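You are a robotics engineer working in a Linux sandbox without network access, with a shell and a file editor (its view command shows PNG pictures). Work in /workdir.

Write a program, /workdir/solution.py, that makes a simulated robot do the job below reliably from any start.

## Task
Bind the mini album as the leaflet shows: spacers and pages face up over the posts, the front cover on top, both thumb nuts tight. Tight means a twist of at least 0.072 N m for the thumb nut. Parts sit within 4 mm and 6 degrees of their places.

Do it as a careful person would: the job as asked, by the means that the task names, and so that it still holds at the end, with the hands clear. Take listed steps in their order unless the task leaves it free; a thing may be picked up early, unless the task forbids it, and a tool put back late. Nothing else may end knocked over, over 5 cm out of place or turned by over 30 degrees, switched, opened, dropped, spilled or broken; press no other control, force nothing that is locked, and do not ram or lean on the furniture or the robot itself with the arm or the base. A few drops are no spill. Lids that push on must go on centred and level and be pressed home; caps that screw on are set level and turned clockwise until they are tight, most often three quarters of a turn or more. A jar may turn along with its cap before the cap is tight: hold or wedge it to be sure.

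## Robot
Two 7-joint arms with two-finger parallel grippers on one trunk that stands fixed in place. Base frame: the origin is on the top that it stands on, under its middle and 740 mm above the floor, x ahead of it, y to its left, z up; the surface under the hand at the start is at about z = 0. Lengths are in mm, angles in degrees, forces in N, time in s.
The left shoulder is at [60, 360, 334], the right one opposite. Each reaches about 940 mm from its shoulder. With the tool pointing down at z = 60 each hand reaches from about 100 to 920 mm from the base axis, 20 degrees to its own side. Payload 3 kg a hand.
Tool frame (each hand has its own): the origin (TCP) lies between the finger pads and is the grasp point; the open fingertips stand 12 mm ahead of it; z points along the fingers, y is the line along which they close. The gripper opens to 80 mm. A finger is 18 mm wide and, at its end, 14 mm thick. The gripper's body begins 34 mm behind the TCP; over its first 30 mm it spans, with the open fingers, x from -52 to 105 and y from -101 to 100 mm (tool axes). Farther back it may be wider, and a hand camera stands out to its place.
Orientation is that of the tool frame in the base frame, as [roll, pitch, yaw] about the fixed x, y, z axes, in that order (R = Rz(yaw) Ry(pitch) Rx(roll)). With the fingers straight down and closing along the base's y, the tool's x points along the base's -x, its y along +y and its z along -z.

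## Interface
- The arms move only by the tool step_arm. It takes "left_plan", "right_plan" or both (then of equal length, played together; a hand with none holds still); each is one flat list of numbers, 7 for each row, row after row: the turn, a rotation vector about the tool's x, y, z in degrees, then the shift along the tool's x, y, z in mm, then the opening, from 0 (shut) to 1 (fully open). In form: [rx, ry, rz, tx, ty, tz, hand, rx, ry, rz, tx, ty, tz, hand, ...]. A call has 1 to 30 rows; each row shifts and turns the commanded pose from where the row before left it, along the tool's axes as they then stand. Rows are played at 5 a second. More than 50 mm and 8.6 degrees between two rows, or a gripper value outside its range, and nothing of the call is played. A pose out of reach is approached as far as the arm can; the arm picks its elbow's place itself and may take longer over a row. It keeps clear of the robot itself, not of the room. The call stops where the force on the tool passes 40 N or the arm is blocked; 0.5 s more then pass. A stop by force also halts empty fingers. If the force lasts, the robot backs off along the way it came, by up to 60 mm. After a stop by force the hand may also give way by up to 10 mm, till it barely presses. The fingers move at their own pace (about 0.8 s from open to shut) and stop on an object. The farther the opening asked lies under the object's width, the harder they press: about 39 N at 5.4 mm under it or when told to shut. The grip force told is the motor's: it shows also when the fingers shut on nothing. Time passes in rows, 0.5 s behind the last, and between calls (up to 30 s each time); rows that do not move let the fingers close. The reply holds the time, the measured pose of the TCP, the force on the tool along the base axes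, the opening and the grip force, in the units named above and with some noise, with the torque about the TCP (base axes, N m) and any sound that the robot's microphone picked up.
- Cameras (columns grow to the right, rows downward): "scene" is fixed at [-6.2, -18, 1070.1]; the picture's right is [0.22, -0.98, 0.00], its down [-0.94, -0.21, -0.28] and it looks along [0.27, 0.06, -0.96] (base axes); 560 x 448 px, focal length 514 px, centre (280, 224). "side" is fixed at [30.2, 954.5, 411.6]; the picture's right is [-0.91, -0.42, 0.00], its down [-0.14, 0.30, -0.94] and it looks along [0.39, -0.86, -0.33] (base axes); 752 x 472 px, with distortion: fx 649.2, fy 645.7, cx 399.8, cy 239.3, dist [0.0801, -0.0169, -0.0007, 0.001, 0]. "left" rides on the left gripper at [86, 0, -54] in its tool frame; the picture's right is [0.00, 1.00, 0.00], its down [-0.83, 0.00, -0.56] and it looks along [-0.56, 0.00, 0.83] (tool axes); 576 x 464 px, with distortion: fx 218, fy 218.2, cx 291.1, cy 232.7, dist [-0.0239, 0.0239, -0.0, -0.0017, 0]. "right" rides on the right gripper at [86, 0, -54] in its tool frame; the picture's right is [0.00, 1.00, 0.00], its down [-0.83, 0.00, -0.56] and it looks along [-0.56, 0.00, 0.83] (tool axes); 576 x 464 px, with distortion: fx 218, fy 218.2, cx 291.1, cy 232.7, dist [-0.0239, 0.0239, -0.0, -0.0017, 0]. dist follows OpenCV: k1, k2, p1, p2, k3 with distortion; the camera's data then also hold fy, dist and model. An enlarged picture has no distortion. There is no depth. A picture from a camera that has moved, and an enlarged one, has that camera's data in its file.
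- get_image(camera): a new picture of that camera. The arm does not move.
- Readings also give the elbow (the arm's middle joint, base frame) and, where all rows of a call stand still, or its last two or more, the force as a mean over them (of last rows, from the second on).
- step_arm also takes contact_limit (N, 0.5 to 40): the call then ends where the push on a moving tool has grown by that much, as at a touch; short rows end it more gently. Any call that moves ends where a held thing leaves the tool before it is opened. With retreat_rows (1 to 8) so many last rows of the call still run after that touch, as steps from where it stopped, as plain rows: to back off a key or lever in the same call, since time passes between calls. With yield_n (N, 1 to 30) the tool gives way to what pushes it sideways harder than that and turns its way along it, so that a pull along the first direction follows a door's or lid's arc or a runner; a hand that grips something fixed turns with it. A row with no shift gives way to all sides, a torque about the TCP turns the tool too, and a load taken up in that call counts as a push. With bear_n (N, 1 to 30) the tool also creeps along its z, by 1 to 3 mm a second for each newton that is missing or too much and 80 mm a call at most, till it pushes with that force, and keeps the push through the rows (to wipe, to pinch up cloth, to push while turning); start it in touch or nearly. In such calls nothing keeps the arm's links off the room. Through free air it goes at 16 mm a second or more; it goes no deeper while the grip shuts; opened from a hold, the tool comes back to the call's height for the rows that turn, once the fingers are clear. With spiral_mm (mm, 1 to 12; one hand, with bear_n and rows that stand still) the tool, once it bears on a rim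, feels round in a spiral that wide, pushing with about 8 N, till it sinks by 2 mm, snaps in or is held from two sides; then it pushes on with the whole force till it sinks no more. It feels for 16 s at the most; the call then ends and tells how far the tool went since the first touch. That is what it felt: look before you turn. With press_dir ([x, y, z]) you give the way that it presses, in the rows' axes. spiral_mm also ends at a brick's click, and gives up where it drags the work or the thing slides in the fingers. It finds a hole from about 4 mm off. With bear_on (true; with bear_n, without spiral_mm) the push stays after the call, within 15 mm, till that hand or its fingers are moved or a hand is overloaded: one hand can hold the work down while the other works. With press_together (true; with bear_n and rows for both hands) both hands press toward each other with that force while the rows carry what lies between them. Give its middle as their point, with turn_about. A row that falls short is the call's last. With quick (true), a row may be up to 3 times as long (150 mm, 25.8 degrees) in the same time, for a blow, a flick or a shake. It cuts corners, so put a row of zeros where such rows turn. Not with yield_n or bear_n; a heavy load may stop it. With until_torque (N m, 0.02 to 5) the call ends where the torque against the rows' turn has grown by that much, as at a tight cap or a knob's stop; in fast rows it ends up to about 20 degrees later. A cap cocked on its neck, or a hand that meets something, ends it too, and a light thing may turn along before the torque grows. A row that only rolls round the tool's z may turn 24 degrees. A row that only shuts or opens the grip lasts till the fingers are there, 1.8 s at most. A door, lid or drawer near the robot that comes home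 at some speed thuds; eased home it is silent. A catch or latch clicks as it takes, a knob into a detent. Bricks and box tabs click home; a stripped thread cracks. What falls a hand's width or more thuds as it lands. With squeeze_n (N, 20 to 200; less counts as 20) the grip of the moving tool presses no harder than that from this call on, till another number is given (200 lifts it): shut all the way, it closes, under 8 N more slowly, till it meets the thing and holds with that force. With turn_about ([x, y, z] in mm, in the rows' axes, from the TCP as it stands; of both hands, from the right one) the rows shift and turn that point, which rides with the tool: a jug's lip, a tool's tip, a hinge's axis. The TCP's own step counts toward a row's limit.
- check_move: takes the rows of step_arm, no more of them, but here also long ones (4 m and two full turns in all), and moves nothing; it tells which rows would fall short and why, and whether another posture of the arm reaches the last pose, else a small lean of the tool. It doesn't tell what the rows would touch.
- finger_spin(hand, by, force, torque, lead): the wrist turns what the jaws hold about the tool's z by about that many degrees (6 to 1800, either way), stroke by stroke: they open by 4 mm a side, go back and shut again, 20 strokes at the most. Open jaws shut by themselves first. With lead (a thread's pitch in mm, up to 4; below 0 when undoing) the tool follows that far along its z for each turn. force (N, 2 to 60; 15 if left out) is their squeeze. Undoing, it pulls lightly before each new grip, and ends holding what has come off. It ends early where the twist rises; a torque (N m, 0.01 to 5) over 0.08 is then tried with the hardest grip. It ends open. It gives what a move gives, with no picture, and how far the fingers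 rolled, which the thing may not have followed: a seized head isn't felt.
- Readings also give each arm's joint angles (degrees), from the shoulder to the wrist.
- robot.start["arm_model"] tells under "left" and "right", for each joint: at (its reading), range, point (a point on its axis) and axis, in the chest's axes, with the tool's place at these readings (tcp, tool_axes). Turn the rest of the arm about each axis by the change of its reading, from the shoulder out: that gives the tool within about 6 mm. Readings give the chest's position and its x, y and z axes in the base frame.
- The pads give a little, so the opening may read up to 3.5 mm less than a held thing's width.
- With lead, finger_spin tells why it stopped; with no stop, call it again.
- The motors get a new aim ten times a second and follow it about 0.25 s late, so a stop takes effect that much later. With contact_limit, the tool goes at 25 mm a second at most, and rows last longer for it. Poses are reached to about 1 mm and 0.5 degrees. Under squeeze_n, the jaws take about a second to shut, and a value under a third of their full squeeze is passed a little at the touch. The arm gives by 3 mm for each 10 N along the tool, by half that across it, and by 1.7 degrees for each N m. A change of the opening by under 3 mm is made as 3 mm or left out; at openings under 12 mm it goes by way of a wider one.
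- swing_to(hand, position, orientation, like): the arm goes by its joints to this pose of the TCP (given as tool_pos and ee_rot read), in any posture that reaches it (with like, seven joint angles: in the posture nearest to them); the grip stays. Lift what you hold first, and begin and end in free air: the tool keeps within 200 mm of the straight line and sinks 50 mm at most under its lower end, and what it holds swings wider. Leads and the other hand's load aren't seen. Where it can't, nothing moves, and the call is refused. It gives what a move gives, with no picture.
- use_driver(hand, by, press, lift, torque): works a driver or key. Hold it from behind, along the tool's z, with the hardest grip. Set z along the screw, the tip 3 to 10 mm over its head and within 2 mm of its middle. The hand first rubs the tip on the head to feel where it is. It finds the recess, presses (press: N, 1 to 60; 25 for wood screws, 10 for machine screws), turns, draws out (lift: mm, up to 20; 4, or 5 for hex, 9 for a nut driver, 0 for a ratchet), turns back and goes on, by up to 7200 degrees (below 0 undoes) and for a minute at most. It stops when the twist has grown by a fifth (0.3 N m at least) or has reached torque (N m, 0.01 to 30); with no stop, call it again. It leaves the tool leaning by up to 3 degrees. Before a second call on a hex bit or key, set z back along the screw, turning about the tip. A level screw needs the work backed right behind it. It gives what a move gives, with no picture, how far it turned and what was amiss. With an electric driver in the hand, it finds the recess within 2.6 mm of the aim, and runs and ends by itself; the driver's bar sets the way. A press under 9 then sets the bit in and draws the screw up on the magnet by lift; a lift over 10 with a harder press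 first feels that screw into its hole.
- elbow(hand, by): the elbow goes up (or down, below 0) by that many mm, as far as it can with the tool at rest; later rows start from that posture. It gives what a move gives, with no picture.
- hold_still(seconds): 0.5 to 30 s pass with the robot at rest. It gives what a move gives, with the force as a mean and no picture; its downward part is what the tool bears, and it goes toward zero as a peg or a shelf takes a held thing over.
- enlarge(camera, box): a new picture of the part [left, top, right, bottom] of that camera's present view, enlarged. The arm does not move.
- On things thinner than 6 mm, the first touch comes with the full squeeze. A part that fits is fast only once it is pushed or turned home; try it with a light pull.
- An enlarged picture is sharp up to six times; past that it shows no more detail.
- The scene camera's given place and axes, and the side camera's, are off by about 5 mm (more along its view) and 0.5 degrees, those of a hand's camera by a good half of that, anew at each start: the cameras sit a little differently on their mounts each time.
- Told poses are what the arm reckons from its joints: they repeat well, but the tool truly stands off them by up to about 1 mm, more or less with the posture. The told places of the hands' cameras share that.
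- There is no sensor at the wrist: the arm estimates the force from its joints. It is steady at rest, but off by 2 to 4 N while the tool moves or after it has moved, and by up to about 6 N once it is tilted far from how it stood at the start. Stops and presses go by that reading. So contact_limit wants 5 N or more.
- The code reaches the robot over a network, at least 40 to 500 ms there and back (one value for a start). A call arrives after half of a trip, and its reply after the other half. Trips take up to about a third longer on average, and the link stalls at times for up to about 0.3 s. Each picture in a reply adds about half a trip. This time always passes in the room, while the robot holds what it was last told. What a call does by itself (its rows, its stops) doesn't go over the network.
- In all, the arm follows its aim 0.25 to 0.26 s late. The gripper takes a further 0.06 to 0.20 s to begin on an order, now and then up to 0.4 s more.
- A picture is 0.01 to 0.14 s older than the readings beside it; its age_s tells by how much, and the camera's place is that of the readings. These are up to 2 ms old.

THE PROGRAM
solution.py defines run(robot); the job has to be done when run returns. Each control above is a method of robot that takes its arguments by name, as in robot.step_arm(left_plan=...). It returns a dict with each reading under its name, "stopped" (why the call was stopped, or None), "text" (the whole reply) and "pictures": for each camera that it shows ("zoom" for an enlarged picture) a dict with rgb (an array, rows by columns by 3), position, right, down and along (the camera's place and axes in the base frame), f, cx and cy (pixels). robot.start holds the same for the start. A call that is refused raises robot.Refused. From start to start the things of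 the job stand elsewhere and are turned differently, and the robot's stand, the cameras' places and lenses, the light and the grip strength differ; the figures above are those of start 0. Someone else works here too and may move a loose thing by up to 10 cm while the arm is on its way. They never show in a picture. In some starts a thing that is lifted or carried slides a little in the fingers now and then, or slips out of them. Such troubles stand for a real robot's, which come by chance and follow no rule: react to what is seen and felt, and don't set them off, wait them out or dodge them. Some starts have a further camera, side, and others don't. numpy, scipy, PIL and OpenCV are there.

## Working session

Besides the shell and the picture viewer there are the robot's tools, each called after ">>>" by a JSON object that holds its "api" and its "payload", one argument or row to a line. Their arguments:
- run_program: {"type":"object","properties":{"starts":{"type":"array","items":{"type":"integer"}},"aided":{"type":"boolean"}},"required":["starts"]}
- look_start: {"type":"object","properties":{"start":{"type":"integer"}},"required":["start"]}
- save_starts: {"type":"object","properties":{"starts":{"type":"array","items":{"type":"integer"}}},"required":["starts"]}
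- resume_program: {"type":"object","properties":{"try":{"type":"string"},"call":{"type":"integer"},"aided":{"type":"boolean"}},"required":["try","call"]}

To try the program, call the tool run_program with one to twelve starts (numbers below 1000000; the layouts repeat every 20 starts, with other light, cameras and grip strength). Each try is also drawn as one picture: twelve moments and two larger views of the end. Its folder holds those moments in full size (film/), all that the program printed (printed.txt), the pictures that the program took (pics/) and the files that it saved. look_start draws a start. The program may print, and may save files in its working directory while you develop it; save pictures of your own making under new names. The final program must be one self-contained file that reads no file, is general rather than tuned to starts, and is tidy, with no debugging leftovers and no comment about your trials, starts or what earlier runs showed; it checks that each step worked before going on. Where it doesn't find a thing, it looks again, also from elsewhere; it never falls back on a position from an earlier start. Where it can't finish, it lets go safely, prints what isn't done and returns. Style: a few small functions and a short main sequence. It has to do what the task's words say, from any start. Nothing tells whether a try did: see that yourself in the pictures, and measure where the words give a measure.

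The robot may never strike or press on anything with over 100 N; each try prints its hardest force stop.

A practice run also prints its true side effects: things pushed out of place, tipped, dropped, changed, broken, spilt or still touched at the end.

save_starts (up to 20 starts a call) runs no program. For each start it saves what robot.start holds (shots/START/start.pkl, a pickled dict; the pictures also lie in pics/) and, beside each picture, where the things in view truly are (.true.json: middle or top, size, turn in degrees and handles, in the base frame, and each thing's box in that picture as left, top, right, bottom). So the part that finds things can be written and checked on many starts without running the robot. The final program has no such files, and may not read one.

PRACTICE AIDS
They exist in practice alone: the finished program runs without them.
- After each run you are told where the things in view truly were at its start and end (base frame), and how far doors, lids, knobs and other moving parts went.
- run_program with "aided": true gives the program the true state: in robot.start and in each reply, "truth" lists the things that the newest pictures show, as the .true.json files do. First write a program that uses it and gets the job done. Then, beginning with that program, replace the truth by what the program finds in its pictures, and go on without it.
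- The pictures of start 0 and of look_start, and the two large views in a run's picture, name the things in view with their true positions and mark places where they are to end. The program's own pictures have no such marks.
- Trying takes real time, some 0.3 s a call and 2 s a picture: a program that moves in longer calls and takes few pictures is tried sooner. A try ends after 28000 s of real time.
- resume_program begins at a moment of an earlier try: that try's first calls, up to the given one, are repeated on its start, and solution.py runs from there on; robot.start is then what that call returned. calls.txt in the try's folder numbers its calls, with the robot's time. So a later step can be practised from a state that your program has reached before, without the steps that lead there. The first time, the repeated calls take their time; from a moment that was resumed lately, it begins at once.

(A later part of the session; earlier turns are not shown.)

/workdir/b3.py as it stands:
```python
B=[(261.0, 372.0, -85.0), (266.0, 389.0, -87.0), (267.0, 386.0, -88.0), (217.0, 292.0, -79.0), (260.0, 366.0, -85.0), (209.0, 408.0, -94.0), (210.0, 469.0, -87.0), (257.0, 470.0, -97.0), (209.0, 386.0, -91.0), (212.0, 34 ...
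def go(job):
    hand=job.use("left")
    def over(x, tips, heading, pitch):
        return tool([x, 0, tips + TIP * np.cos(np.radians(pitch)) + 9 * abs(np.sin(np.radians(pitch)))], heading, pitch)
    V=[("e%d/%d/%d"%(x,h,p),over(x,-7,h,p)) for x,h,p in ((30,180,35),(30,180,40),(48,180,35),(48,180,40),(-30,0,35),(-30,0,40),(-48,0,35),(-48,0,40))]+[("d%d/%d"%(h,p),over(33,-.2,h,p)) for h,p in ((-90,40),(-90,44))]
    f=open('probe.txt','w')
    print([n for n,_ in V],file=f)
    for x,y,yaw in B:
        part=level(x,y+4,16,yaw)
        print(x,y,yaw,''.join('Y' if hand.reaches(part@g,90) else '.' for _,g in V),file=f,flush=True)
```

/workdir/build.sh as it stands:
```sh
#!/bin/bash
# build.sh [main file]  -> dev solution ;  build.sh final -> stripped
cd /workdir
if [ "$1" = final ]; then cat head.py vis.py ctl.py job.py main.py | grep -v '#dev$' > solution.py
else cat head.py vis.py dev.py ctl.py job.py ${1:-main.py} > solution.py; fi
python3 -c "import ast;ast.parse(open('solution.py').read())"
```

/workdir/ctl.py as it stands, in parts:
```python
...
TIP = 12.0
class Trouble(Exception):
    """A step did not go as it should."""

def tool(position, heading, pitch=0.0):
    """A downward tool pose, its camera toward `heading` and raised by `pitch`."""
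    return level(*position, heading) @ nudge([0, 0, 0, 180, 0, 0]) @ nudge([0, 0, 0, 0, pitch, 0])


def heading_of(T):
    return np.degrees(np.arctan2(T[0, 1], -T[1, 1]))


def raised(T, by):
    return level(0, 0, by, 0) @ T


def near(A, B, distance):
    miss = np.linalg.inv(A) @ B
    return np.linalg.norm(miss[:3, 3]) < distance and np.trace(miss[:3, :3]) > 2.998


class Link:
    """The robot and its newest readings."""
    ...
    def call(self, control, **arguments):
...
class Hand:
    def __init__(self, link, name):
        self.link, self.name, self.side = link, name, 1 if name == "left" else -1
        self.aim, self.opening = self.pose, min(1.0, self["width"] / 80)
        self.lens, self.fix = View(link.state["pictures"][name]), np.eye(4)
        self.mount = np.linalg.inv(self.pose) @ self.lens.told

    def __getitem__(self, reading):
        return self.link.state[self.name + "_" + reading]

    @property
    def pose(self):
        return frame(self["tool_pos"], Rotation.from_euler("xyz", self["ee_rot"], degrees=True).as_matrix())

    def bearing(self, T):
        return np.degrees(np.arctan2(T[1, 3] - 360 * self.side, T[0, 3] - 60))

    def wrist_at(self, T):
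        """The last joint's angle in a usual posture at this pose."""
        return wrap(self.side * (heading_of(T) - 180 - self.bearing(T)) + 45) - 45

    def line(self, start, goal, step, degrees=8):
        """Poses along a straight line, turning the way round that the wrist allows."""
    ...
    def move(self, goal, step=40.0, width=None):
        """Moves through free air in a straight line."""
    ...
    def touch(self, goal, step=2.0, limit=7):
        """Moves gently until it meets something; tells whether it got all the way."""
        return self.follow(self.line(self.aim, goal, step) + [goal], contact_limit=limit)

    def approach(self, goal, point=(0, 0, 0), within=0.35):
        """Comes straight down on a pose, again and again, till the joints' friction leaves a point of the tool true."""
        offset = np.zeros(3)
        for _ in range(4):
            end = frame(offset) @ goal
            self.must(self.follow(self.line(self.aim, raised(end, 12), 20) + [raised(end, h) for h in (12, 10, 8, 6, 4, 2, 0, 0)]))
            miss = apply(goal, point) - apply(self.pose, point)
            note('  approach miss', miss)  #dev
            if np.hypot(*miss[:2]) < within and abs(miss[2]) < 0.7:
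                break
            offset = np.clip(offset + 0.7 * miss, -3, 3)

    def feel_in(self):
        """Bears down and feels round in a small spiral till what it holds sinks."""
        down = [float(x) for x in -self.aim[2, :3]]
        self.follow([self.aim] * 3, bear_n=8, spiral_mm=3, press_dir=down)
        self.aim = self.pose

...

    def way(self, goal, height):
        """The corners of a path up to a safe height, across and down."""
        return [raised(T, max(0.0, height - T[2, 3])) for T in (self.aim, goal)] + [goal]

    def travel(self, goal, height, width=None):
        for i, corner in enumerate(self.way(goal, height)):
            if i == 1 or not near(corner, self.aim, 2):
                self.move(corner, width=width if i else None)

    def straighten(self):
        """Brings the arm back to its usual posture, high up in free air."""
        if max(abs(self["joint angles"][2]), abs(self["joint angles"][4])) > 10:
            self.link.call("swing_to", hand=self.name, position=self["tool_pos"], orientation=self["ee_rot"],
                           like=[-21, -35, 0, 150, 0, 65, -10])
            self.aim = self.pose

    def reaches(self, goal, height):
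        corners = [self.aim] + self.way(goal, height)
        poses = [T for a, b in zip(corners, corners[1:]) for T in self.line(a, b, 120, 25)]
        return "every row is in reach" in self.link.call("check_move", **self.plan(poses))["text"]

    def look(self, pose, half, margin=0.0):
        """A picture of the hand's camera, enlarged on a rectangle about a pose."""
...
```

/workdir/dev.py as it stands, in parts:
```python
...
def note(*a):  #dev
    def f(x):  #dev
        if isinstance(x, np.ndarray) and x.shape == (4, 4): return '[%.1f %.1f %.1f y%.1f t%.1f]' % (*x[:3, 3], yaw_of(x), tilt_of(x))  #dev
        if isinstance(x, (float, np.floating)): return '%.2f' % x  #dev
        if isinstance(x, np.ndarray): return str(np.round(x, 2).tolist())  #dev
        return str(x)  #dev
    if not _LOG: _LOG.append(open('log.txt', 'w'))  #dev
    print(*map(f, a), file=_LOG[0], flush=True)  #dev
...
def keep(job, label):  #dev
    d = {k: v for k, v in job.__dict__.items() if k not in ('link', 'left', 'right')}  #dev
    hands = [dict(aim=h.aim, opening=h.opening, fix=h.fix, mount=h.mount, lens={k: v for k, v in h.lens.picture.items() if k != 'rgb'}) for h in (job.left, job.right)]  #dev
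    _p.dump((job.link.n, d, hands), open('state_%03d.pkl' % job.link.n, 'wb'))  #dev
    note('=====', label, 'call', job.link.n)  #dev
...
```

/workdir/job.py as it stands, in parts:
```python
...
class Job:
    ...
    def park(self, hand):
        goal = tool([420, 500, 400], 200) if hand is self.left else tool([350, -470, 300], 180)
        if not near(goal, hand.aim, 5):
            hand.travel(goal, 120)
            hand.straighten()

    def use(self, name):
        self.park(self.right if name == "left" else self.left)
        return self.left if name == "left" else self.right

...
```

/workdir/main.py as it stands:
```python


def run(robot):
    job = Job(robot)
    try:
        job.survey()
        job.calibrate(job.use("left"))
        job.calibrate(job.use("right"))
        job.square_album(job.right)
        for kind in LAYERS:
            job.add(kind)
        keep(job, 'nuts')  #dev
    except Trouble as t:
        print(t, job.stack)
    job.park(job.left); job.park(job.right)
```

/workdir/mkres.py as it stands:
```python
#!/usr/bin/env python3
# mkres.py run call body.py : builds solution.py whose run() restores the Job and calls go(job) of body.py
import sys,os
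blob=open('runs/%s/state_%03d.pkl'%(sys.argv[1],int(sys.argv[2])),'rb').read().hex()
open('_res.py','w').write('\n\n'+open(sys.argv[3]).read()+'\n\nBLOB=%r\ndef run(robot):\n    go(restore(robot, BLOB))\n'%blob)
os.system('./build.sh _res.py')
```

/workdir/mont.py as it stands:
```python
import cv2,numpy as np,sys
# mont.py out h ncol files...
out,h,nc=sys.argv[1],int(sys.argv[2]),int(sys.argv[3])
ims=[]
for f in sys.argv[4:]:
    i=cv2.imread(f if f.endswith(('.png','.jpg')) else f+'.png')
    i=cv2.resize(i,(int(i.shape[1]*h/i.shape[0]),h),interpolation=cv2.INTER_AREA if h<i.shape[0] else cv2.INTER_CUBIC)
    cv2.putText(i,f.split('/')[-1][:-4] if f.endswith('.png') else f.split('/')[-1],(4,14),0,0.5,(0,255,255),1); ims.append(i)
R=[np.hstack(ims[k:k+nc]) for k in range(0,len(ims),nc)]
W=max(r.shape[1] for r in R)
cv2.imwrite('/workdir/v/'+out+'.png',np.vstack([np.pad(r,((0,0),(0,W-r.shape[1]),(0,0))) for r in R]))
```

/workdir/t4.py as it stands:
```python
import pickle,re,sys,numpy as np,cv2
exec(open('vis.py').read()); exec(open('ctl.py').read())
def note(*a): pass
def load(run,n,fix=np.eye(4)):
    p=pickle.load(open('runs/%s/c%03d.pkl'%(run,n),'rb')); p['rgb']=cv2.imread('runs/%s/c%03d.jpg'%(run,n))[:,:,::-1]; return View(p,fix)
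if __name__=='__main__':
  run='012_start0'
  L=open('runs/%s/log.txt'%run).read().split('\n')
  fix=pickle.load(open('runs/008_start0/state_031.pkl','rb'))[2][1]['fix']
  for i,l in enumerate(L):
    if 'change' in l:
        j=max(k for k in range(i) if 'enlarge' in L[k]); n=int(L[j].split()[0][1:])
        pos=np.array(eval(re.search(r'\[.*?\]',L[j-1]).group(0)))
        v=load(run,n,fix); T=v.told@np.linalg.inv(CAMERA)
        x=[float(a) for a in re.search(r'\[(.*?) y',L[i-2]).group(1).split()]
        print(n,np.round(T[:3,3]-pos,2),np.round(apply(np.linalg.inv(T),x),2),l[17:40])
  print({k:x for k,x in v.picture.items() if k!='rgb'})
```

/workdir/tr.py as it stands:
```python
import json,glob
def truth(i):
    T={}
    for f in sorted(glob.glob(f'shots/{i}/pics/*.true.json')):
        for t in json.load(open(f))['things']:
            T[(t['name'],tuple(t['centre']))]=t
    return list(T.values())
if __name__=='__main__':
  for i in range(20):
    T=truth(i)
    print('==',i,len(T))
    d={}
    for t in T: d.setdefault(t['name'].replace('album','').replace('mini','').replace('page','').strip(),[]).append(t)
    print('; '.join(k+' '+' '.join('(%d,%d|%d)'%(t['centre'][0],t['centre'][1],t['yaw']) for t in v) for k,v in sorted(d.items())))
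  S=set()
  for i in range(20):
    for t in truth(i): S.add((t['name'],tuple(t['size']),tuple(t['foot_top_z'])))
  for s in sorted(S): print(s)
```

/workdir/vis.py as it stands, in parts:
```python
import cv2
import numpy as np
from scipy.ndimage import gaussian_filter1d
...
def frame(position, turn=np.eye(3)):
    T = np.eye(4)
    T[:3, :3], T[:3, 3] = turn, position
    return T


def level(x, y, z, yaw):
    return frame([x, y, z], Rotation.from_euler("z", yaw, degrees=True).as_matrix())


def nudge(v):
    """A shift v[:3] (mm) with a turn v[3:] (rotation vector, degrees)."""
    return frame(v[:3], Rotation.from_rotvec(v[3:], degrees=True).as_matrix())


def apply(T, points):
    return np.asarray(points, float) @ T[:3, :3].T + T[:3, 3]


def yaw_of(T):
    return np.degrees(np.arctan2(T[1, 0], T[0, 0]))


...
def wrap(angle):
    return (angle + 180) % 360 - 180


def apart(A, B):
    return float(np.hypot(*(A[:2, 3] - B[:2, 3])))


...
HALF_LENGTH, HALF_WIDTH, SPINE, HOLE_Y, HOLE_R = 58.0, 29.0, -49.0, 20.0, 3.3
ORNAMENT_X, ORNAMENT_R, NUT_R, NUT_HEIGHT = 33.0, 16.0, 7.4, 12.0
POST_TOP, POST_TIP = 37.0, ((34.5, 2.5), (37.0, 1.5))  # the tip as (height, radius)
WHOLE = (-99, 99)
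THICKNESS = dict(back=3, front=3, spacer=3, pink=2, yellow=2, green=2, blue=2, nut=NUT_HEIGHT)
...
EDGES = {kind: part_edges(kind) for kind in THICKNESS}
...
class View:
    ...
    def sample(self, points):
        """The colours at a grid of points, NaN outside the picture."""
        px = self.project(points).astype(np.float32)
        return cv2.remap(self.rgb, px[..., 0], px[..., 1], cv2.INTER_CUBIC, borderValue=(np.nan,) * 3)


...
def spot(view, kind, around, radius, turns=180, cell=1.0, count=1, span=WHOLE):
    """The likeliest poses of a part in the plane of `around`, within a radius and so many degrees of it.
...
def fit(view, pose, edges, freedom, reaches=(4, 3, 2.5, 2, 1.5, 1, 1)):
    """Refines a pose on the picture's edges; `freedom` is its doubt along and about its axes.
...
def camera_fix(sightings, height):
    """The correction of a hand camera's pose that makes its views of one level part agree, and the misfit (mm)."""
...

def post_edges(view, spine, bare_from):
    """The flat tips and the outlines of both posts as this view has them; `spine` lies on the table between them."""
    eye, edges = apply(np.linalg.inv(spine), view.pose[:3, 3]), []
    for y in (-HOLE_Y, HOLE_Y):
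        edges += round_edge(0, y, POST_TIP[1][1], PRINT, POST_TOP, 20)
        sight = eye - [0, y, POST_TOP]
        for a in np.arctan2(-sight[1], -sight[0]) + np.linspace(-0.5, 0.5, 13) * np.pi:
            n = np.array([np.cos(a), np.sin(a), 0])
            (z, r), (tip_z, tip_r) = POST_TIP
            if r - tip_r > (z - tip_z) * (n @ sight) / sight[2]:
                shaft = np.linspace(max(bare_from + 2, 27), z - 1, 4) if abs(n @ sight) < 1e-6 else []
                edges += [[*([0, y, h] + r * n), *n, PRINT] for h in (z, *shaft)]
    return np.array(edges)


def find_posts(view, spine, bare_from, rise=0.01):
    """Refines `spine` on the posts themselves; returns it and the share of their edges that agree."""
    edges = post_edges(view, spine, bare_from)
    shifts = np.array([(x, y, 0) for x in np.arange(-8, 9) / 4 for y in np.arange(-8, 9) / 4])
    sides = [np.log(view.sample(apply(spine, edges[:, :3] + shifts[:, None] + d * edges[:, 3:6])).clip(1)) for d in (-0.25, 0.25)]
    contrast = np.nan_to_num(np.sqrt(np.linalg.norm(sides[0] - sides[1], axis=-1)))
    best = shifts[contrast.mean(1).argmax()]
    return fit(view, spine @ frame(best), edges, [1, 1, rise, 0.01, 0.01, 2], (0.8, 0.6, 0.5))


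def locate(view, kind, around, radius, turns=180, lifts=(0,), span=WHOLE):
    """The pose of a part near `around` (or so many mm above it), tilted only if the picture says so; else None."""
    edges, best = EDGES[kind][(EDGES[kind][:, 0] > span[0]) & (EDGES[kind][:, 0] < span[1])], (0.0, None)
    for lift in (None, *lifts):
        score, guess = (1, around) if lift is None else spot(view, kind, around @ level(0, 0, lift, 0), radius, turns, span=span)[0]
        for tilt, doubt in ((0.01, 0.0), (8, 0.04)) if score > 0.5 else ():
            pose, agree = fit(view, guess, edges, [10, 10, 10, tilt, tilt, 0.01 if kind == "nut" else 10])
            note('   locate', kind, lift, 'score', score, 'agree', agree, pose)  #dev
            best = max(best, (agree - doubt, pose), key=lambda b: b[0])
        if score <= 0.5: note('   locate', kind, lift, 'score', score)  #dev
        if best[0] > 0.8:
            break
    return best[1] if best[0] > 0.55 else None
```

```bash
cd /workdir && python3 - <<'E'
from tr import truth
import numpy as np
for i in range(20):
    T=truth(i)
    M=[t for t in T if 'board' in t['name']]
    R=[t for t in M if t['centre'][1]<100][0]; L=[t for t in M if t['centre'][1]>100]
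    a=np.radians(R['yaw']); Ri=np.array([[np.cos(a),np.sin(a)],[-np.sin(a),np.cos(a)]])
    rel=lambda t: tuple(np.round(Ri@(np.array(t['centre'][:2])-R['centre'][:2])).astype(int).tolist())
    g=lambda n:[t for t in T if n in t['name']]
    print(i,R['centre'][:2],R['yaw'],R['size'][:2],'| alb',g('back')[0]['centre'][:2],'leaf',g('leaflet')[0]['centre'][:2],g('leaflet')[0]['size'][:2],'| sp',sorted(map(rel,g('spacer')))[0],'y',rel(g('yellow')[0]),'f',rel(g('front')[0]), 'L',L and L[0]['centre'][:2])
E
python3 mont.py m 200 7 shots/{0,1,2,3,4,5,6,7,8,9,10,11,12,13,14,15,16,17,18,19}/pics/000_scene.png
```

```text
0 [339.0, -206.0] -80.0 [280.0, 300.0] | alb [359.0, 105.0] leaf [650.0, 108.0] [420.0, 193.0] | sp (-110, -100) y (-47, 0) f (-30, 100) L [360.0, 385.0]
1 [344.0, -190.0] -91.0 [280.0, 300.0] | alb [387.0, 151.0] leaf [649.0, 94.0] [420.0, 193.0] | sp (-109, -100) y (-46, 0) f (-30, 100) L [365.0, 399.0]
2 [325.0, -187.0] -92.0 [280.0, 300.0] | alb [392.0, 136.0] leaf [643.0, 96.0] [420.0, 193.0] | sp (-111, -100) y (-46, 0) f (-30, 100) L [367.0, 394.0]
3 [368.0, -234.0] -87.0 [280.0, 300.0] | alb [351.0, 61.0] leaf [642.0, 41.0] [420.0, 193.0] | sp (-110, -99) y (-46, 0) f (-29, 101) L [315.0, 315.0]
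4 [330.0, -215.0] -98.0 [280.0, 300.0] | alb [368.0, 102.0] leaf [638.0, 100.0] [420.0, 193.0] | sp (-110, -100) y (-46, 0) f (-30, 100) L [359.0, 379.0]Traceback (most recent call last):
  File "<stdin>", line 6, in <module>
IndexError: list index out of range
```

View /workdir/v/m.png

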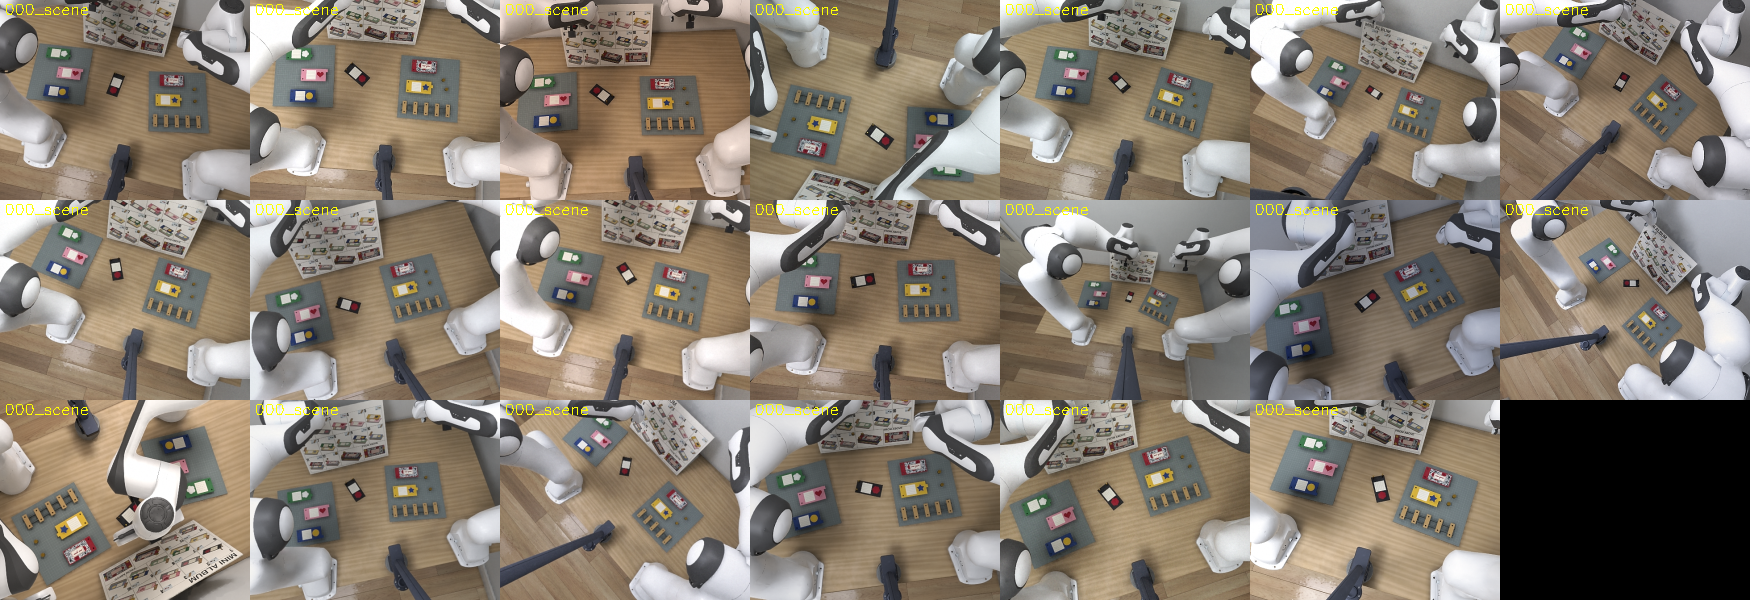

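View /workdir/start0/pics/000_scene.png

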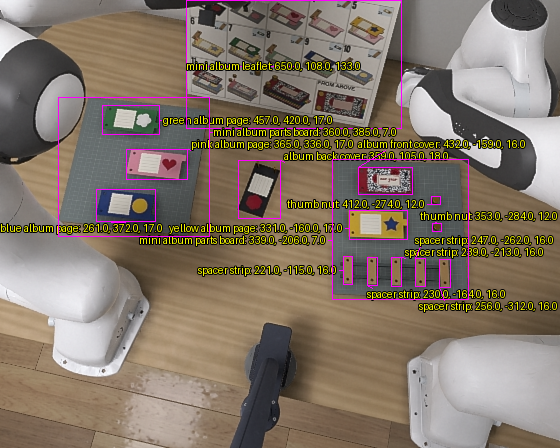

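```bash
cd /workdir && cat > t7.py <<'E'
exec(open('t4.py').read().split("if __name__")[0])
for run in ('016_start0','016_start5','016_start6'):
    v=load(run,6)
    for name,pt in (('mat',(330,-330,6)),('mat',(470,-100,6)),('mat',(290,-90,6)),('wood',(330,10,0)),('wood',(250,20,0)),('wood',(420,20,0))):
        x,y=np.meshgrid(np.arange(-4,5.),np.arange(-4,5.))
        l=np.log(v.sample(np.stack([x+pt[0],y+pt[1],0*x+pt[2]],-1))).mean((0,1))
        print(run[-1],name,np.round([l[0]-l[1],l[2]-l[1],l.mean()],2))
E
python3 t7.py
```

```text
0 mat [-0.04 -0.03  4.86]
0 mat [-0.02 -0.03  4.79]
0 mat [-0.03 -0.03  4.96]
0 wood [ 0.17 -0.27  5.06]
0 wood [ 0.15 -0.21  5.19]
0 wood [ 0.19 -0.29  4.94]
5 mat [ 0.16 -0.24  4.97]
5 mat [ 0.16 -0.24  5.1 ]
5 mat [ 0.18 -0.99  5.12]
5 wood [ 0.16 -0.2   5.27]
5 wood [ 0.16 -0.2   5.29]
5 wood [ 0.17 -0.25  5.1 ]
6 mat [ 0.1  -0.15  5.09]
6 mat [ 0.07 -0.11  4.93]
6 mat [ 0.03 -0.25  5.38]
6 wood [ 0.1  -0.14  5.16]
6 wood [ 0.09 -0.14  5.12]
6 wood [ 0.1  -0.15  5.08]
```

```bash
cd /workdir && python3 - <<'E'
from tr import truth
B=[[ (k,t['centre'][0],t['centre'][1],t['yaw']) for k in ('pink','yellow','front') for t in truth(i) if k in t['name']] for i in range(20)]
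open('b3.py','w').write('''B=%r
def go(job):
    hand=job.use("left"); job.park(hand)
    def over(x, tips, heading, pitch):
        return tool([x, 0, tips + TIP * np.cos(np.radians(pitch)) + 9 * abs(np.sin(np.radians(pitch)))], heading, pitch)
    V=[over(x,-7,180,p) for x,p in ((-15,0),(-29,0),(10,0),(-15,-8),(-15,10))]
    f=open('probe.txt','w')
    for row in B:
      for k,x,y,yaw in row:
        part=level(x,y+4,16,yaw)
        print(k[0],x,y,yaw,''.join('Y' if hand.reaches(part@g,90) else '.' for g in (V if k=='pink' else V[:1])),file=f,flush=True,end='   ')
      print(file=f)
'''%B)
E
python3 mkres.py 016_start5 196 b3.py; grep -A8 "== pink" runs/016_start5/log.txt | cut -c1-150
```

```text
===== pink call 52
#53 step_arm R  [332.6, 160.3, 121.0] [-1.3, 0.3, 0.8] 30.10 0.00 0.03 [36, 36, 21, 102, 17, 65, 45]
#54 step_arm R  [350.9, -471.0, 301.0] [0.0, -0.6, -1.6] 30.10 0.10 0.11 [-5, -44, -15, 161, -12, 62, -11]
#55 check_move L  left hand would fall short: row 6, 7 (row 6: the arm would meet the robot's body; short by 48.0 mm and 15.0 degrees; another posture
#56 check_move L  left hand would fall short: row 6, 7 (row 6: the arm would meet the robot's body; short by 36.0 mm and 11.0 degrees; another posture
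#57 check_move L  left hand would fall short: row 6, 7 (row 6: the arm would meet the robot's body; short by 65.0 mm and 20.0 degrees; another posture
#58 check_move R  every row is in reach
#59 step_arm R  [313.8, 280.0, 116.0] [-1.4, 0.2, -1.2] 76.00 0.00 0.15 [60, 40, 9, 94, -8, 47, -163]
#60 step_arm R  [308.0, 379.7, 91.2] [-2.1, -0.1, -0.9] 76.00 0.10 -0.03 [58, 64, 25, 57, -25, 63, -187]
```

>>> {"api": "resume_program", "payload": {
  "try": "016_start5",
  "call": 196
}}

```text
start 5: the program ran to its end; ended at 527 s after 143 calls; force stops 0; side effects: none; picture: runs/025_start5/film.png
truly, at the start (base frame, mm): album back cover middle [332.0, 113.0, 18.0], turned 77.0 degrees; spacer strip middle [189.0, -83.0, 16.0], turned -89.0 degrees; pink album page middle [306.0, 357.0, 17.0], turned -94.0 degrees; spacer strip middle [191.0, -133.0, 16.0], turned -89.0 degrees; yellow album page middle [291.0, -145.0, 17.0], turned -89.0 degrees; spacer strip middle [192.0, -183.0, 16.0], turned -89.0 degrees; green album page middle [410.0, 425.0, 17.0], turned -94.0 degrees; spacer strip middle [193.0, -233.0, 16.0], turned -89.0 degrees; blue album page middle [209.0, 408.0, 17.0], turned -94.0 degrees; spacer strip middle [194.0, -283.0, 16.0], turned -89.0 degrees; album front cover middle [391.0, -158.0, 16.0], turned -89.0 degrees; thumb nut middle [294.0, -271.0, 12.0], turned 91.0 degrees; thumb nut middle [371.0, -284.0, 12.0], turned -79.0 degrees; mini album leaflet middle [591.0, 93.0, 133.0], turned -89.0 degrees
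truly, at the end (base frame, mm): album back cover middle [328.0, 113.0, 18.0], turned -90.0 degrees; spacer strip middle [328.0, 162.0, 4.0], turned -90.0 degrees; pink album page middle [327.0, 109.0, 8.0], turned -90.0 degrees; spacer strip middle [328.0, 162.0, 9.0], turned -90.0 degrees; yellow album page middle [327.0, 109.0, 13.0], turned -91.0 degrees; spacer strip middle [327.0, 162.0, 14.0], turned -90.0 degrees; green album page middle [328.0, 109.0, 18.0], turned -90.0 degrees; spacer strip middle [328.0, 162.0, 19.0], turned -90.0 degrees; blue album page middle [209.0, 408.0, 17.0], turned -94.0 degrees; spacer strip middle [194.0, -283.0, 16.0], turned -89.0 degrees; album front cover middle [391.0, -158.0, 16.0], turned -89.0 degrees; thumb nut middle [294.0, -271.0, 12.0], turned 91.0 degrees; thumb nut middle [371.0, -284.0, 12.0], turned -79.0 degrees; mini album parts board middle [292.0, -191.0, 7.0], turned -89.0 degrees; mini album parts board middle [309.0, 406.0, 7.0], turned -94.0 degrees
```

```bash
cd /workdir && cat $(ls -td runs/*/ | head -1)/probe.txt
```

```text
p 365.0 336.0 -85.0 YYYYY   y 331.0 -160.0 -80.0 Y   f 432.0 -159.0 -80.0 Y   
p 368.0 350.0 -87.0 YYYYY   y 345.0 -144.0 -91.0 Y   f 445.0 -162.0 -91.0 Y   
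p 369.0 345.0 -88.0 YYYYY   y 327.0 -141.0 -92.0 Y   f 426.0 -161.0 -92.0 Y   
p 324.0 267.0 -79.0 YYYYY   y 366.0 -188.0 -87.0 Y   f 467.0 -200.0 -87.0 Y   
p 363.0 330.0 -85.0 YYYYY   y 336.0 -169.0 -98.0 Y   f 433.0 -199.0 -98.0 Y   
p 306.0 357.0 -94.0 ...Y.   y 291.0 -145.0 -89.0 Y   f 391.0 -158.0 -89.0 Y   
p 312.0 429.0 -87.0 YYYYY   y 306.0 -126.0 -100.0 Y   f 402.0 -158.0 -100.0 Y   
p 350.0 413.0 -97.0 YYYYY   y 316.0 -96.0 -92.0 Y   f 415.0 -116.0 -92.0 Y   
p 309.0 339.0 -91.0 .....   y 292.0 -147.0 -92.0 Y   f 391.0 -166.0 -92.0 Y   
p 311.0 297.0 -91.0 Y.Y.Y   y 326.0 -152.0 -93.0 Y   f 425.0 -173.0 -93.0 Y   
p 336.0 343.0 -88.0 YYYYY   y 346.0 -132.0 -83.0 Y   f 447.0 -136.0 -83.0 Y   
p 367.0 306.0 -87.0 YYYYY   y 352.0 -204.0 -111.0 Y   f 440.0 -254.0 -111.0 Y   
p 352.0 291.0 -96.0 YYYYY   y 344.0 -230.0 -83.0 Y   f 445.0 -234.0 -83.0 Y   
p 373.0 402.0 -90.0 YYYYY   y 315.0 -114.0 -85.0 Y   f 416.0 -121.0 -85.0 Y   
p 312.0 231.0 -101.0 YYYYY   y 342.0 -228.0 -85.0 Y   f 443.0 -235.0 -85.0 Y   
p 310.0 323.0 -91.0 .....   y 327.0 -127.0 -97.0 Y   f 424.0 -156.0 -97.0 Y   
p 362.0 433.0 -83.0 YYYYY   y 335.0 -123.0 -90.0 Y   f 435.0 -138.0 -90.0 Y   
p 364.0 287.0 -81.0 YYYYY   y 336.0 -160.0 -88.0 Y   f 437.0 -171.0 -88.0 Y   
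p 334.0 252.0 -83.0 YYYYY   y 375.0 -207.0 -90.0 Y   f 475.0 -222.0 -90.0 Y   
p 366.0 279.0 -89.0 YYYYY   y 359.0 -181.0 -96.0 Y   f 457.0 -207.0 -96.0 Y   
```

```bash
cd /workdir && cp vis.py ctl.py job.py main.py old/ && python3 - <<'E'
s=open('vis.py').read()
s=s.replace("import cv2\n","from collections import Counter, namedtuple\n\nimport cv2\n",1)
s=s.replace('''def post_edges(view, spine, bare_from):
    """The flat tips and the outlines of both posts as this view has them; `spine` lies on the table between them."""
    eye, edges = apply(np.linalg.inv(spine), view.pose[:3, 3]), []
    for y in (-HOLE_Y, HOLE_Y):''','''def post_edges(view, spine, posts, bare_from):
    """The flat tips and the outlines of posts as this view has them; `spine` lies on the table between the posts."""
    eye, edges = apply(np.linalg.inv(spine), view.pose[:3, 3]), []
    for y in posts:''')
s=s.replace("def find_posts(view, spine, bare_from, rise=0.01):","def find_posts(view, spine, posts, bare_from, rise):")
s=s.replace("    edges = post_edges(view, spine, bare_from)\n","    edges = post_edges(view, spine, posts, bare_from)\n")
a=s.index("def locate(")
s=s[:a]+'''def find_board(view, around):
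    """The side of a grey board that runs about along x and has the wooden table at its +y, or None."""
    x, y = np.meshgrid(np.arange(-70, 71, 4.0), np.arange(-110, 111.0))
    best = (0.08, None)
    for turn in range(-30, 31):
        log = np.log(view.sample(apply(around @ level(0, 0, 0, turn), np.stack([x, y, 0 * x], -1))).clip(1))
        step = 6 * gaussian_filter1d(np.nan_to_num(log[..., 0] - log[..., 2], nan=0.2), 2.5, axis=0, order=1)
        step = np.quantile(step, 0.2, axis=1)
        best = max(best, (step.max(), around @ level(0, 0, 0, turn) @ level(0, y[step.argmax(), 0], 0, 0)), key=lambda b: b[0])
    note('   board', *best)  #dev
    return best[1]


def locate(view, kind, around, radius, turns=16, lifts=(0,), span=WHOLE, leans=()):
    """The pose of a part near `around` (or so many mm above it), tilted only if the picture says so; else None."""
    edges, best = EDGES[kind][(EDGES[kind][:, 0] > span[0]) & (EDGES[kind][:, 0] < span[1])], (0.0, None)
    for lift in (None, *lifts):
        score, guess = (1, around) if lift is None else spot(view, kind, around @ level(0, 0, lift, 0), radius, turns, span=span)[0]
        for lean, tilt in [((0, 0), 0.01), ((0, 0), 8)] + [(lean, 8) for lean in leans] if score > 0.45 else ():
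            pose, agree = fit(view, guess @ nudge([0, 0, 0, *lean, 0]), edges, [10, 10, 10, tilt, tilt, 0.01 if kind == "nut" else 10])
            best = max(best, (agree - 0.005 * tilt, pose), key=lambda b: b[0])
        if best[0] > 0.8:
            break
    note('   locate', kind, lift, 'score', score, 'agree', *best)  #dev
    return best[1] if best[0] > 0.55 else None
'''
open('vis.py','w').write(s)

s=open('ctl.py').read()
s=s.replace('''def tool(position''','''class AlbumLost(Trouble):
    """The album is not where it was last seen."""


def tool(position''',1)
s=s.replace('''        self.mount = np.linalg.inv(self.pose) @ self.lens.told
''','''        self.mount = np.linalg.inv(self.pose) @ self.lens.told
        self.held = None  # the pose, in the tool, of the part that it carries
''')
s=s.replace('''    def bearing(self''','''    @property
    def grips(self):
        return self["finger_force"] > 5 and self["width"] > 4

    def bearing(self''')
s=s.replace('''    def approach(self''','''    def lower(self, goal):
        """Goes gently down to a pose, or to what is in the way."""
        if self.touch(goal, 4) and abs(goal[2, 3] - self.pose[2, 3]) > 0.7:
            self.touch(raised(goal, goal[2, 3] - self.pose[2, 3]))

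    def approach(self''')
s=s.replace('''    def way(self''','''    def release(self):
        self.grip(min(80, self["width"] + 13))
        self.held = None

    def way(self''')
a=s.index("    def travel(self"); b=s.index("    def straighten")
s=s[:a]+'''    def travel(self, goal, height, width=None):
        """Goes up, across and down; an elbow that has sunk sideways is raised half way, to stay clear of the trunk."""
        up, across, down = self.way(goal, height)
        if not near(up, self.aim, 2):
            self.move(up, 20)
        if abs(np.sin(np.radians(self["joint angles"][2]))) > 0.45 and apart(up, across) > 150:
            poses = self.line(up, across, 40)
            self.move(poses[len(poses) // 2])
            self.link.call("elbow", hand=self.name, by=200)
        self.move(across, width=width)
        if not near(down, self.aim, 2):
            self.move(down, 20)

'''+s[b:]
s=s.replace('''        corners = [self.aim] + self.way(goal, height)
''','''        """Whether the hand can travel to a pose, with some room to spare toward its own shoulder."""
        corners = [self.aim] + self.way(goal, height) + [frame(-6 * level(0, 0, 0, self.bearing(goal))[:3, 0]) @ goal]
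''')
open('ctl.py','w').write(s)
E
cat > job.py <<'E'


# ---------------------------------------------------------------- the job

LAYERS = ("spacer", "pink", "spacer", "yellow", "spacer", "green", "spacer", "blue", "spacer", "front")
POSTS = (HOLE_Y, -HOLE_Y)
RAILS, BOARD = 14.0, 6.0  # heights of what the parts lie on
SHOULDER, NUT_START = 29.3, 33.0  # where a post's thread ends on its shaft, and where a nut first rests on it
PITCH, TWIST = 0.8, 0.11  # the thread's pitch, and the torque to tighten to
ATTEMPTS = 7
SMALL = dict(spacer=(9, HALF_WIDTH), nut=(8, 8))
LOOKOUTS = [(x, y) for x in (250, 420) for y in range(-350, 551, 180)]
LEANS = ((0, 18), (0, -18), (18, 0), (-18, 0))

Grip = namedtuple("Grip", "hand x y heading pitch width")


def half_of(kind):
    return SMALL.get(kind, (HALF_LENGTH, HALF_WIDTH))


def holes_of(kind):
    return np.array([0 if kind in SMALL else SPINE, 0, 0])


def rest_height(kind):
    return dict(back=0, nut=BOARD).get(kind, RAILS) + THICKNESS[kind]


def grips_for(kind, part):
    """Ways to take a part, best first, in the part's frame."""
    def facing_base(headings):
        return sorted(headings, key=lambda h: abs(wrap(yaw_of(part) + h - 180)))

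    if kind == "nut":
        return [Grip("right", 0, 0, h, pitch, 15) for pitch in (35, 0) for h in facing_base(range(90, 271, 45))]
    if kind == "spacer":
        pitches = (35, 42, 0) if abs(part[2, 3] - rest_height(kind)) < 2.5 else (0, 20, 35)
        return [Grip("right", 0, y, h, pitch, 18) for h in facing_base((90, -90)) for pitch in pitches for y in (0, 12, -12)]
    hands = ("left", "right") if np.hypot(part[0, 3] - 60, part[1, 3] - 360) > 235 else ("left",)
    leaning = ((-30, 0, 35), (30, 180, 35), (-46, 0, 39), (46, 180, 39))
    return ([Grip(hand, x, 0, 180, 0, 58) for hand in hands for x in (-15, -29, 10, 30)]
            + [Grip("left", x, 0, h, pitch, 58) for x, h, pitch in leaning]
            + [Grip("left", ORNAMENT_X, 0, -90, pitch, 2 * ORNAMENT_R) for pitch in (39, 44) if kind == "blue"])


class Job:
    def __init__(self, robot):
        self.link = Link(robot)
        self.left, self.right = Hand(self.link, "left"), Hand(self.link, "right")
        self.hand = self.left  # the hand at work
        self.places = {}  # where the loose parts were last seen, the next one first
        self.rests = []  # where the part in hand could be laid down
        self.vacant = []  # rails on which pages have lain
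        self.missed = Counter()  # grips that did not take
        self.stack, self.nuts = ["back"], 0
        self.album = None  # the pose of the back cover's underside
        self.middle = None  # the free spot between the boards

    @property
    def height(self):
        return sum(THICKNESS[kind] for kind in self.stack)

    def seat(self, kind, underside=None):
        """The pose of the next part on the posts, at rest or with its underside at some height."""
        y, rest = (POSTS[self.nuts], NUT_START) if kind == "nut" else (0, self.height)
        return self.album @ level(SPINE - holes_of(kind)[0], y, (underside or rest) + THICKNESS[kind], 0)

    # ------------------------------------------------------------ hands

    def park(self, hand):
        goal = tool([420, 500, 400], 200) if hand is self.left else tool([350, -470, 300], 180)
        if not near(goal, hand.aim, 5):
            hand.travel(goal, 120)
            hand.straighten()

    def use(self, name):
        self.hand, other = (self.left, self.right) if name == "left" else (self.right, self.left)
        self.park(other)
        return self.hand

    def let_go(self):
        """Frees the hand at work, laying down what it carries."""
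        hand = self.hand
        if hand.grips and hand.held is not None:
            self.lay_down()
        elif hand.grips:
            hand.release()
        hand.held = None
        hand.move(raised(hand.aim, max(0, 90 - hand.aim[2, 3])), 20)

    def persist(self, step, *arguments):
        """Does a step, and repeats it for as long as it goes wrong."""
        trouble = None
        for _ in range(ATTEMPTS):
            try:
                if trouble:
                    print(f"Trying again: {trouble}.")
                    note('!!!!!', trouble)  #dev
                    self.let_go()
                    if isinstance(trouble, AlbumLost):
                        self.find_album()
                return step(*arguments)
            except Trouble as caught:
                trouble = caught
        raise trouble

    # ------------------------------------------------------------ looking

    def overview(self, name, y):
        hand, middle = self.use(name), level(330, y, 0, 0)
        hand.travel(tool([420, y, 230], 180, 34), 150, width=80)
        return hand.look(middle, (190, 290)), middle

    def peer(self, place, distance, radius):
        """A picture from above a place; far out the hand stands upright, clear of the leaflet."""
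        hand = self.use("left" if place[1, 3] > 200 else "right")
        pitch = np.clip((400 - place[0, 3]) / 3, 0, 40)
        hand.travel(tool(place[:3, 3], 180, pitch) @ frame([0, 0, -distance]), 100, width=80)
        return hand.look(place, (radius, radius))

    def survey(self):
        """Looks down on both boards and notes where the parts lie."""
        for hand in (self.left, self.right):
            hand.move(frame([min(0, 420 - hand.aim[0, 3]), 0, max(0, 280 - hand.aim[2, 3])]) @ hand.aim, width=80)
        found = {}
        for name, y, kinds in (("left", 310, ("pink", "green", "blue", "back")),
                               ("right", -170, ("spacer", "nut", "yellow", "front", "back"))):
            view, middle = self.overview(name, y)
            for kind in kinds:
                seen = spot(view, kind, raised(middle, rest_height(kind)), 300, cell=1.5, count=dict(spacer=5, nut=2).get(kind, 1))
                note('survey', kind, *[x for f in seen for x in f])  #dev
                found[kind] = max(found.get(kind, seen), seen, key=lambda s: s[0][0])
        self.places = {kind: sorted((T for score, T in seen if score > 0.6), key=lambda T: -T[1, 3]) for kind, seen in found.items()}
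        for kind in found:
            self.places[kind] = self.places[kind] or [self.search(kind)]
        back = self.places.pop("back")[0]
        self.album = level(*back[:2, 3], 0, yaw_of(back))
        self.middle = level(335, (self.places["pink"][0][1, 3] + self.places["yellow"][0][1, 3]) / 2 + 10, 0, -90)

    def search(self, kind, span=WHOLE):
        """Finds a part that has gone astray: first under the hand, then ever farther away."""
        known = self.places.get(kind, []) + [self.album @ level(SPINE, y, 0, 0) for y in POSTS[:self.nuts] if kind == "nut"]
        first = np.clip(self.hand.aim[:2, 3], (220, -380), (440, 520))
        for x, y in [first] + sorted(LOOKOUTS, key=lambda at: np.hypot(*(at - first))):
            place = level(x, y, rest_height(kind), 0)
            for score, guess in spot(self.peer(place, 150, 160), kind, place, 140, count=6, span=span):
                note('  candidate', score, guess)  #dev
                if score > 0.5 and all(apart(guess, other) > 10 for other in known):
                    view = self.peer(guess, 85, half_of(kind)[1] * 2 + 35)
                    part = locate(view, kind, guess, 30, lifts=(0, -12, 12, 24), span=span, leans=LEANS)
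                    if part is not None and all(apart(part, other) > 6 for other in known):
                        return part
        raise Trouble(f"the {kind} part is nowhere to be seen")

    def top_page(self):
        """The uppermost page of the album, the height of its face and the stretch of it that lies open."""
        count = max(i for i, kind in enumerate(self.stack) if kind != "spacer") + 1
        return self.stack[count - 1], sum(THICKNESS[k] for k in self.stack[:count]), -39 if count < len(self.stack) else -99

    def find_album(self):
        kind, _, open_from = self.top_page()
        page = self.search(kind, (open_from, 99))
        self.album = level(*page[:2, 3], 0, yaw_of(page))

    def see_album(self):
        """Measures the album near where it was: by its top page, then by its posts."""
        kind, top, open_from = self.top_page()
        view = self.hand.look(raised(self.album, top), half_of(kind), 18)
        page = locate(view, kind, raised(self.album, top), 20, span=(open_from, 20))
        if page is None:
            raise AlbumLost("the album is not where it was")
        self.album = level(*page[:2, 3], np.clip(page[2, 3] - top, -1, 1), yaw_of(page))
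        self.see_posts(view)
        return view

    def see_posts(self, view, rise=0.01):
        spine = self.album @ level(SPINE, 0, 0, 0)
        posts, agree = find_posts(view, spine, POSTS[self.nuts:], self.height, rise) if self.nuts < 2 else (spine, 0)
        note('  posts', agree, np.linalg.inv(spine) @ posts, 'album', posts @ level(-SPINE, 0, 0, 0))  #dev
        if agree > 0.7:
            self.album = posts @ level(-SPINE, 0, 0, 0)

    def calibrate(self, name):
        """Finds how a hand's camera truly sits, from three views of the back cover."""
        hand, sightings, back = self.use(name), [], raised(self.album, 3)
        for turn, pitch in ((0, 30), (60, 0), (120, 0)):
            hand.travel(tool([*back[:2, 3], 80], 180 - hand.side * turn, pitch), 80)
            view = hand.look(back, half_of("back"), 15)
            back = locate(view, "back", level(*back[:2, 3], 3, yaw_of(back)), 25, lifts=(0, -7, 7))
            if back is not None:
                sightings.append((view, back))
                hand.fix, misfit = camera_fix(sightings, 3)
            if back is None or misfit > 1.2:
                hand.fix = np.eye(4)
                raise AlbumLost("the back cover is not where it was")
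            back = view.told @ hand.fix @ np.linalg.inv(view.pose) @ back
        note('fix', hand.name, hand.fix[:3, 3], misfit, back)  #dev
        self.album = level(*back[:2, 3], 0, yaw_of(back))

    def see_held(self, kind):
        """Measures where the carried part is in the fingers; returns the picture."""
        hand = self.hand
        view = hand.look(hand.pose @ hand.held, half_of(kind), 10)
        for droop in (0, 8, -8, 16, -16) if hand.grips else ():
            part = locate(view, kind, hand.pose @ nudge([0, 0, 0, 0, droop, 0]) @ hand.held, 10, 12, span=(-99, 20))
            if part is not None:
                note('  in hand change', np.linalg.inv(hand.pose @ hand.held) @ part)  #dev
                hand.held = np.linalg.inv(hand.pose) @ part
                return view
        raise Trouble(f"the {kind} part is not seen in the fingers")

    def is_seated(self, kind, part):
        seat = self.seat(kind)
        note('  seated', np.linalg.inv(seat) @ part)  #dev
        rise = apply(part, holes_of(kind))[2] - seat[2, 3]
        turned = 0 if kind == "nut" else np.sin(np.radians(yaw_of(part) - yaw_of(seat)))
        return apart(part, seat) < 8 and abs(turned) < 0.15 and abs(rise) < (4 if kind in SMALL else 2)

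    # ------------------------------------------------------------ handling

    def slide_album(self, goal):
        """Takes the album by its posts and slides it to a pose, turning it between the boards."""
        def hold(album, heading):
            return album @ tool([SPINE, 0, max(16, self.height + 1.5) + TIP], heading)

        if apart(self.album, goal) < 15 and abs(wrap(yaw_of(self.album) - yaw_of(goal))) < 12:
            return
        hand = self.use("right")
        heading = min((0, 180), key=lambda h: max(abs(hand.wrist_at(hold(T, h)) + 45) for T in (self.album, goal)))
        hand.travel(raised(hold(self.album, heading), 50), 80, width=70)
        self.see_album()
        hand.lower(hold(self.album, heading))
        hand.grip(0)
        if not 41 < hand["width"] < 52:
            raise AlbumLost("the posts are not between the fingers")
        for yaw in (yaw_of(self.album), yaw_of(goal)):
            hand.move(hold(level(*self.middle[:3, 3], yaw), heading), 15)
        hand.move(hold(goal, heading), 15)
        self.album = goal
        hand.release()
        hand.move(raised(hand.aim, 45), 20)

    def grasp(self, kind, part, grip):
        """The tool's pose for a grip, its fingertips above whatever lies under the part, and whether anything does."""
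        over = part @ level(grip.x, grip.y, 0, grip.heading)
        swept = apply(over, [(x, y, 0) for x in (-9, 0, 9) for y in np.linspace(-1, 1, 9) * (grip.width / 2 + 9)])
        things = [(k, T) for k, poses in self.places.items() for T in poses if T is not part] + [("back", raised(self.album, self.height))]
        tops = [T[2, 3] for k, T in things if (abs(apply(np.linalg.inv(T), swept)[:, :2]) < half_of(k)).all(1).any()]
        depth = {15: 11, 32: 0}.get(grip.width, THICKNESS[kind] + np.clip(25 - self.height, 2.2, 5))
        room = max(1.5, over[2, 3] - max(tops, default=-9) - 0.3)
        pitch = np.radians(grip.pitch)
        return over @ tool([0, 0, TIP * np.cos(pitch) + 9 * np.sin(pitch) - min(depth, room)], 0, grip.pitch), room < depth

    def choose(self, kind, part):
        for grip in sorted(grips_for(kind, part), key=lambda g: (self.missed[g], self.grasp(kind, part, g)[1])):
            if self.use(grip.hand).reaches(self.grasp(kind, part, grip)[0], 90):
                return grip
        raise Trouble(f"no hand reaches the {kind} part")

    def pick(self, kind):
        """Lifts the next part of a kind; from then on it no longer has a known place. Returns the grip."""
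        part = self.places[kind].pop(0)
        grip = self.choose(kind, part)
        note('  grip', grip)  #dev
        hand = self.hand
        hand.travel(raised(self.grasp(kind, part, grip)[0], 45), 90, width=grip.width + 18)
        part = locate(hand.look(part, half_of(kind), 18), kind, part, 20)
        if part is None:
            raise Trouble(f"the {kind} part is not where it was")
        hand.lower(self.grasp(kind, part, grip)[0])
        hand.grip(0)
        if abs(hand["width"] - grip.width + 1) > 2.5:
            self.missed[grip] += 1
            raise Trouble(f"the fingers missed the {kind} part")
        hand.held = np.linalg.inv(hand.pose) @ part
        hand.move(raised(hand.aim, 40), 15)
        return grip

    def lay_down(self):
        hand = self.hand
        rests = [T for T in self.rests if hand.reaches(T @ np.linalg.inv(hand.held), 65)] or self.rests
        goal = rests[0] @ np.linalg.inv(hand.held)
        hand.travel(raised(goal, 25), 65)
        hand.lower(goal)
        hand.release()
        hand.move(raised(hand.aim, 45), 20)
        return rests[0]

    def line_up(self, kind):
        """Brings the carried part just over the tips of its posts."""
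        hand = self.hand

        def over(underside):
            return self.seat(kind, underside) @ np.linalg.inv(hand.held)

        if kind in SMALL:
            turn = wrap(180 - heading_of(over(None)))
            hand.held = hand.held @ level(0, 0, 0, -turn if kind == "nut" else 180 * round(turn / 180))
        above = over(max(POST_TOP + 20, self.height + 55 - 25 * (kind == "nut")))
        hand.travel(frame(-dict(spacer=55, nut=30).get(kind, 69) * level(0, 0, 0, heading_of(above))[:3, 0]) @ above, 65)
        self.see_album()
        hand.move(over(POST_TOP + 15), 20)
        view = self.see_held(kind)
        if kind not in SMALL:
            self.see_posts(view, 2)
        hand.approach(over(POST_TOP + 1.5), apply(hand.held, holes_of(kind)))

    def thread(self, kind):
        """Lowers the carried part over the posts as far as the fingers allow, and lets go."""
        hand = self.hand

        def underside():
            return apply(hand.pose @ hand.held, holes_of(kind))[2] - THICKNESS[kind] - self.album[2, 3]

        tips = -apply(np.linalg.inv(hand.held), [[-9, 0, TIP], [9, 0, TIP]])[:, 2].min() - THICKNESS[kind]
        end = NUT_START - 1 if kind == "nut" else self.height + max(0.5, tips + (1.2 if kind == "spacer" else -1.8))
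        free = hand.touch(raised(hand.aim, end - underside()))
        for _ in range(3):
            note('  underside', underside(), end, free)  #dev
            if underside() < (NUT_START + 1.3 if kind == "nut" else SHOULDER - (1.3 if free else 3.5)):
                break
            hand.feel_in()
            free = True
        if underside() > (NUT_START + 2 if kind == "nut" else POST_TOP - 3):
            raise Trouble(f"the {kind} part does not go onto the posts")
        if underside() < end - 0.5:
            hand.move(raised(hand.aim, end - underside()))
        hand.release()
        hand.move(raised(hand.aim, 55), 20)

    def bring(self, kind, count, bench):
        """One attempt to get a part onto the posts; `count` parts of its kind lay loose before the first."""
        if len(self.places[kind]) < max(count, 1):
            part = self.search(kind)
            if self.is_seated(kind, part):
                return
            self.places[kind].insert(0, part)
            self.rests = self.rests or [part]
        self.slide_album(bench)
        if self.pick(kind).pitch and kind not in SMALL:
            self.see_held(kind)
            self.places[kind].insert(0, self.lay_down())
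            self.park(self.hand)
            self.pick(kind)
        self.line_up(kind)
        self.thread(kind)
        seat = self.seat(kind)
        part = locate(self.hand.look(seat, half_of(kind), 18), kind, seat, 15, 12, (0, POST_TOP - 4 - self.height))
        if part is None or not self.is_seated(kind, part):
            raise Trouble(f"the {kind} part is not seated")

    def add(self, kind, bench):
        keep(self, kind)  #dev
        home = self.places[kind][:1]
        self.rests, self.missed = home if kind in SMALL else self.vacant + home, Counter()
        self.persist(self.bring, kind, len(self.places[kind]), bench)
        if kind == "nut":
            self.nuts += 1
        else:
            self.stack.append(kind)
            self.vacant = self.vacant if kind == "spacer" else home + self.vacant

    def find_wedge(self):
        """A pose for the album along the right board's side, where it cannot turn clockwise."""
        side = find_board(self.overview("right", -100)[0], level(335, -50, BOARD, 0))
        if side is None:
            raise Trouble("the side of the board is not seen")
        return side @ level(0, HALF_WIDTH + 5, -BOARD, 0)
E
cat > b7.py <<'E'
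def go(job):
    job.hand=job.left; job.left.held=job.right.held=None; job.nuts=0; job.middle=level(335,110,0,-90); job.places.pop('back'); job.missed=Counter()
    wedge = job.find_wedge()
    job.add("nut", wedge)
    hand=job.hand
    keep(job,'tighten')
    nut = job.album @ level(SPINE, POSTS[0], 45, 0)
    hand.move(tool([*nut[:2,3], 90], 180), width=30)
    nut = locate(hand.look(nut, (8,8), 18), "nut", nut, 15)
    hand.approach(tool([*nut[:2,3], 47.5], 180))
    for i in range(4):
        r = job.link.call("finger_spin", hand="right", by=1800, force=15, torque=0.11, lead=0.8)
        print(r["text"].split('axes')[-1][50:], r['stopped'], [k for k in r if 'left' not in k and 'right' not in k])
        hand.aim = hand.pose
        t = job.link.call("get_image", camera="right")
        note('   TRUE', [(t['name'][-5:], t['centre'], t['yaw']) for t in t['truth'] if ('nut' in t['name'] or 'front' in t['name'] or 'board' in t['name'])])
E
python3 mkres.py 021_start5 284 b7.py
```

```text
(no output)
```

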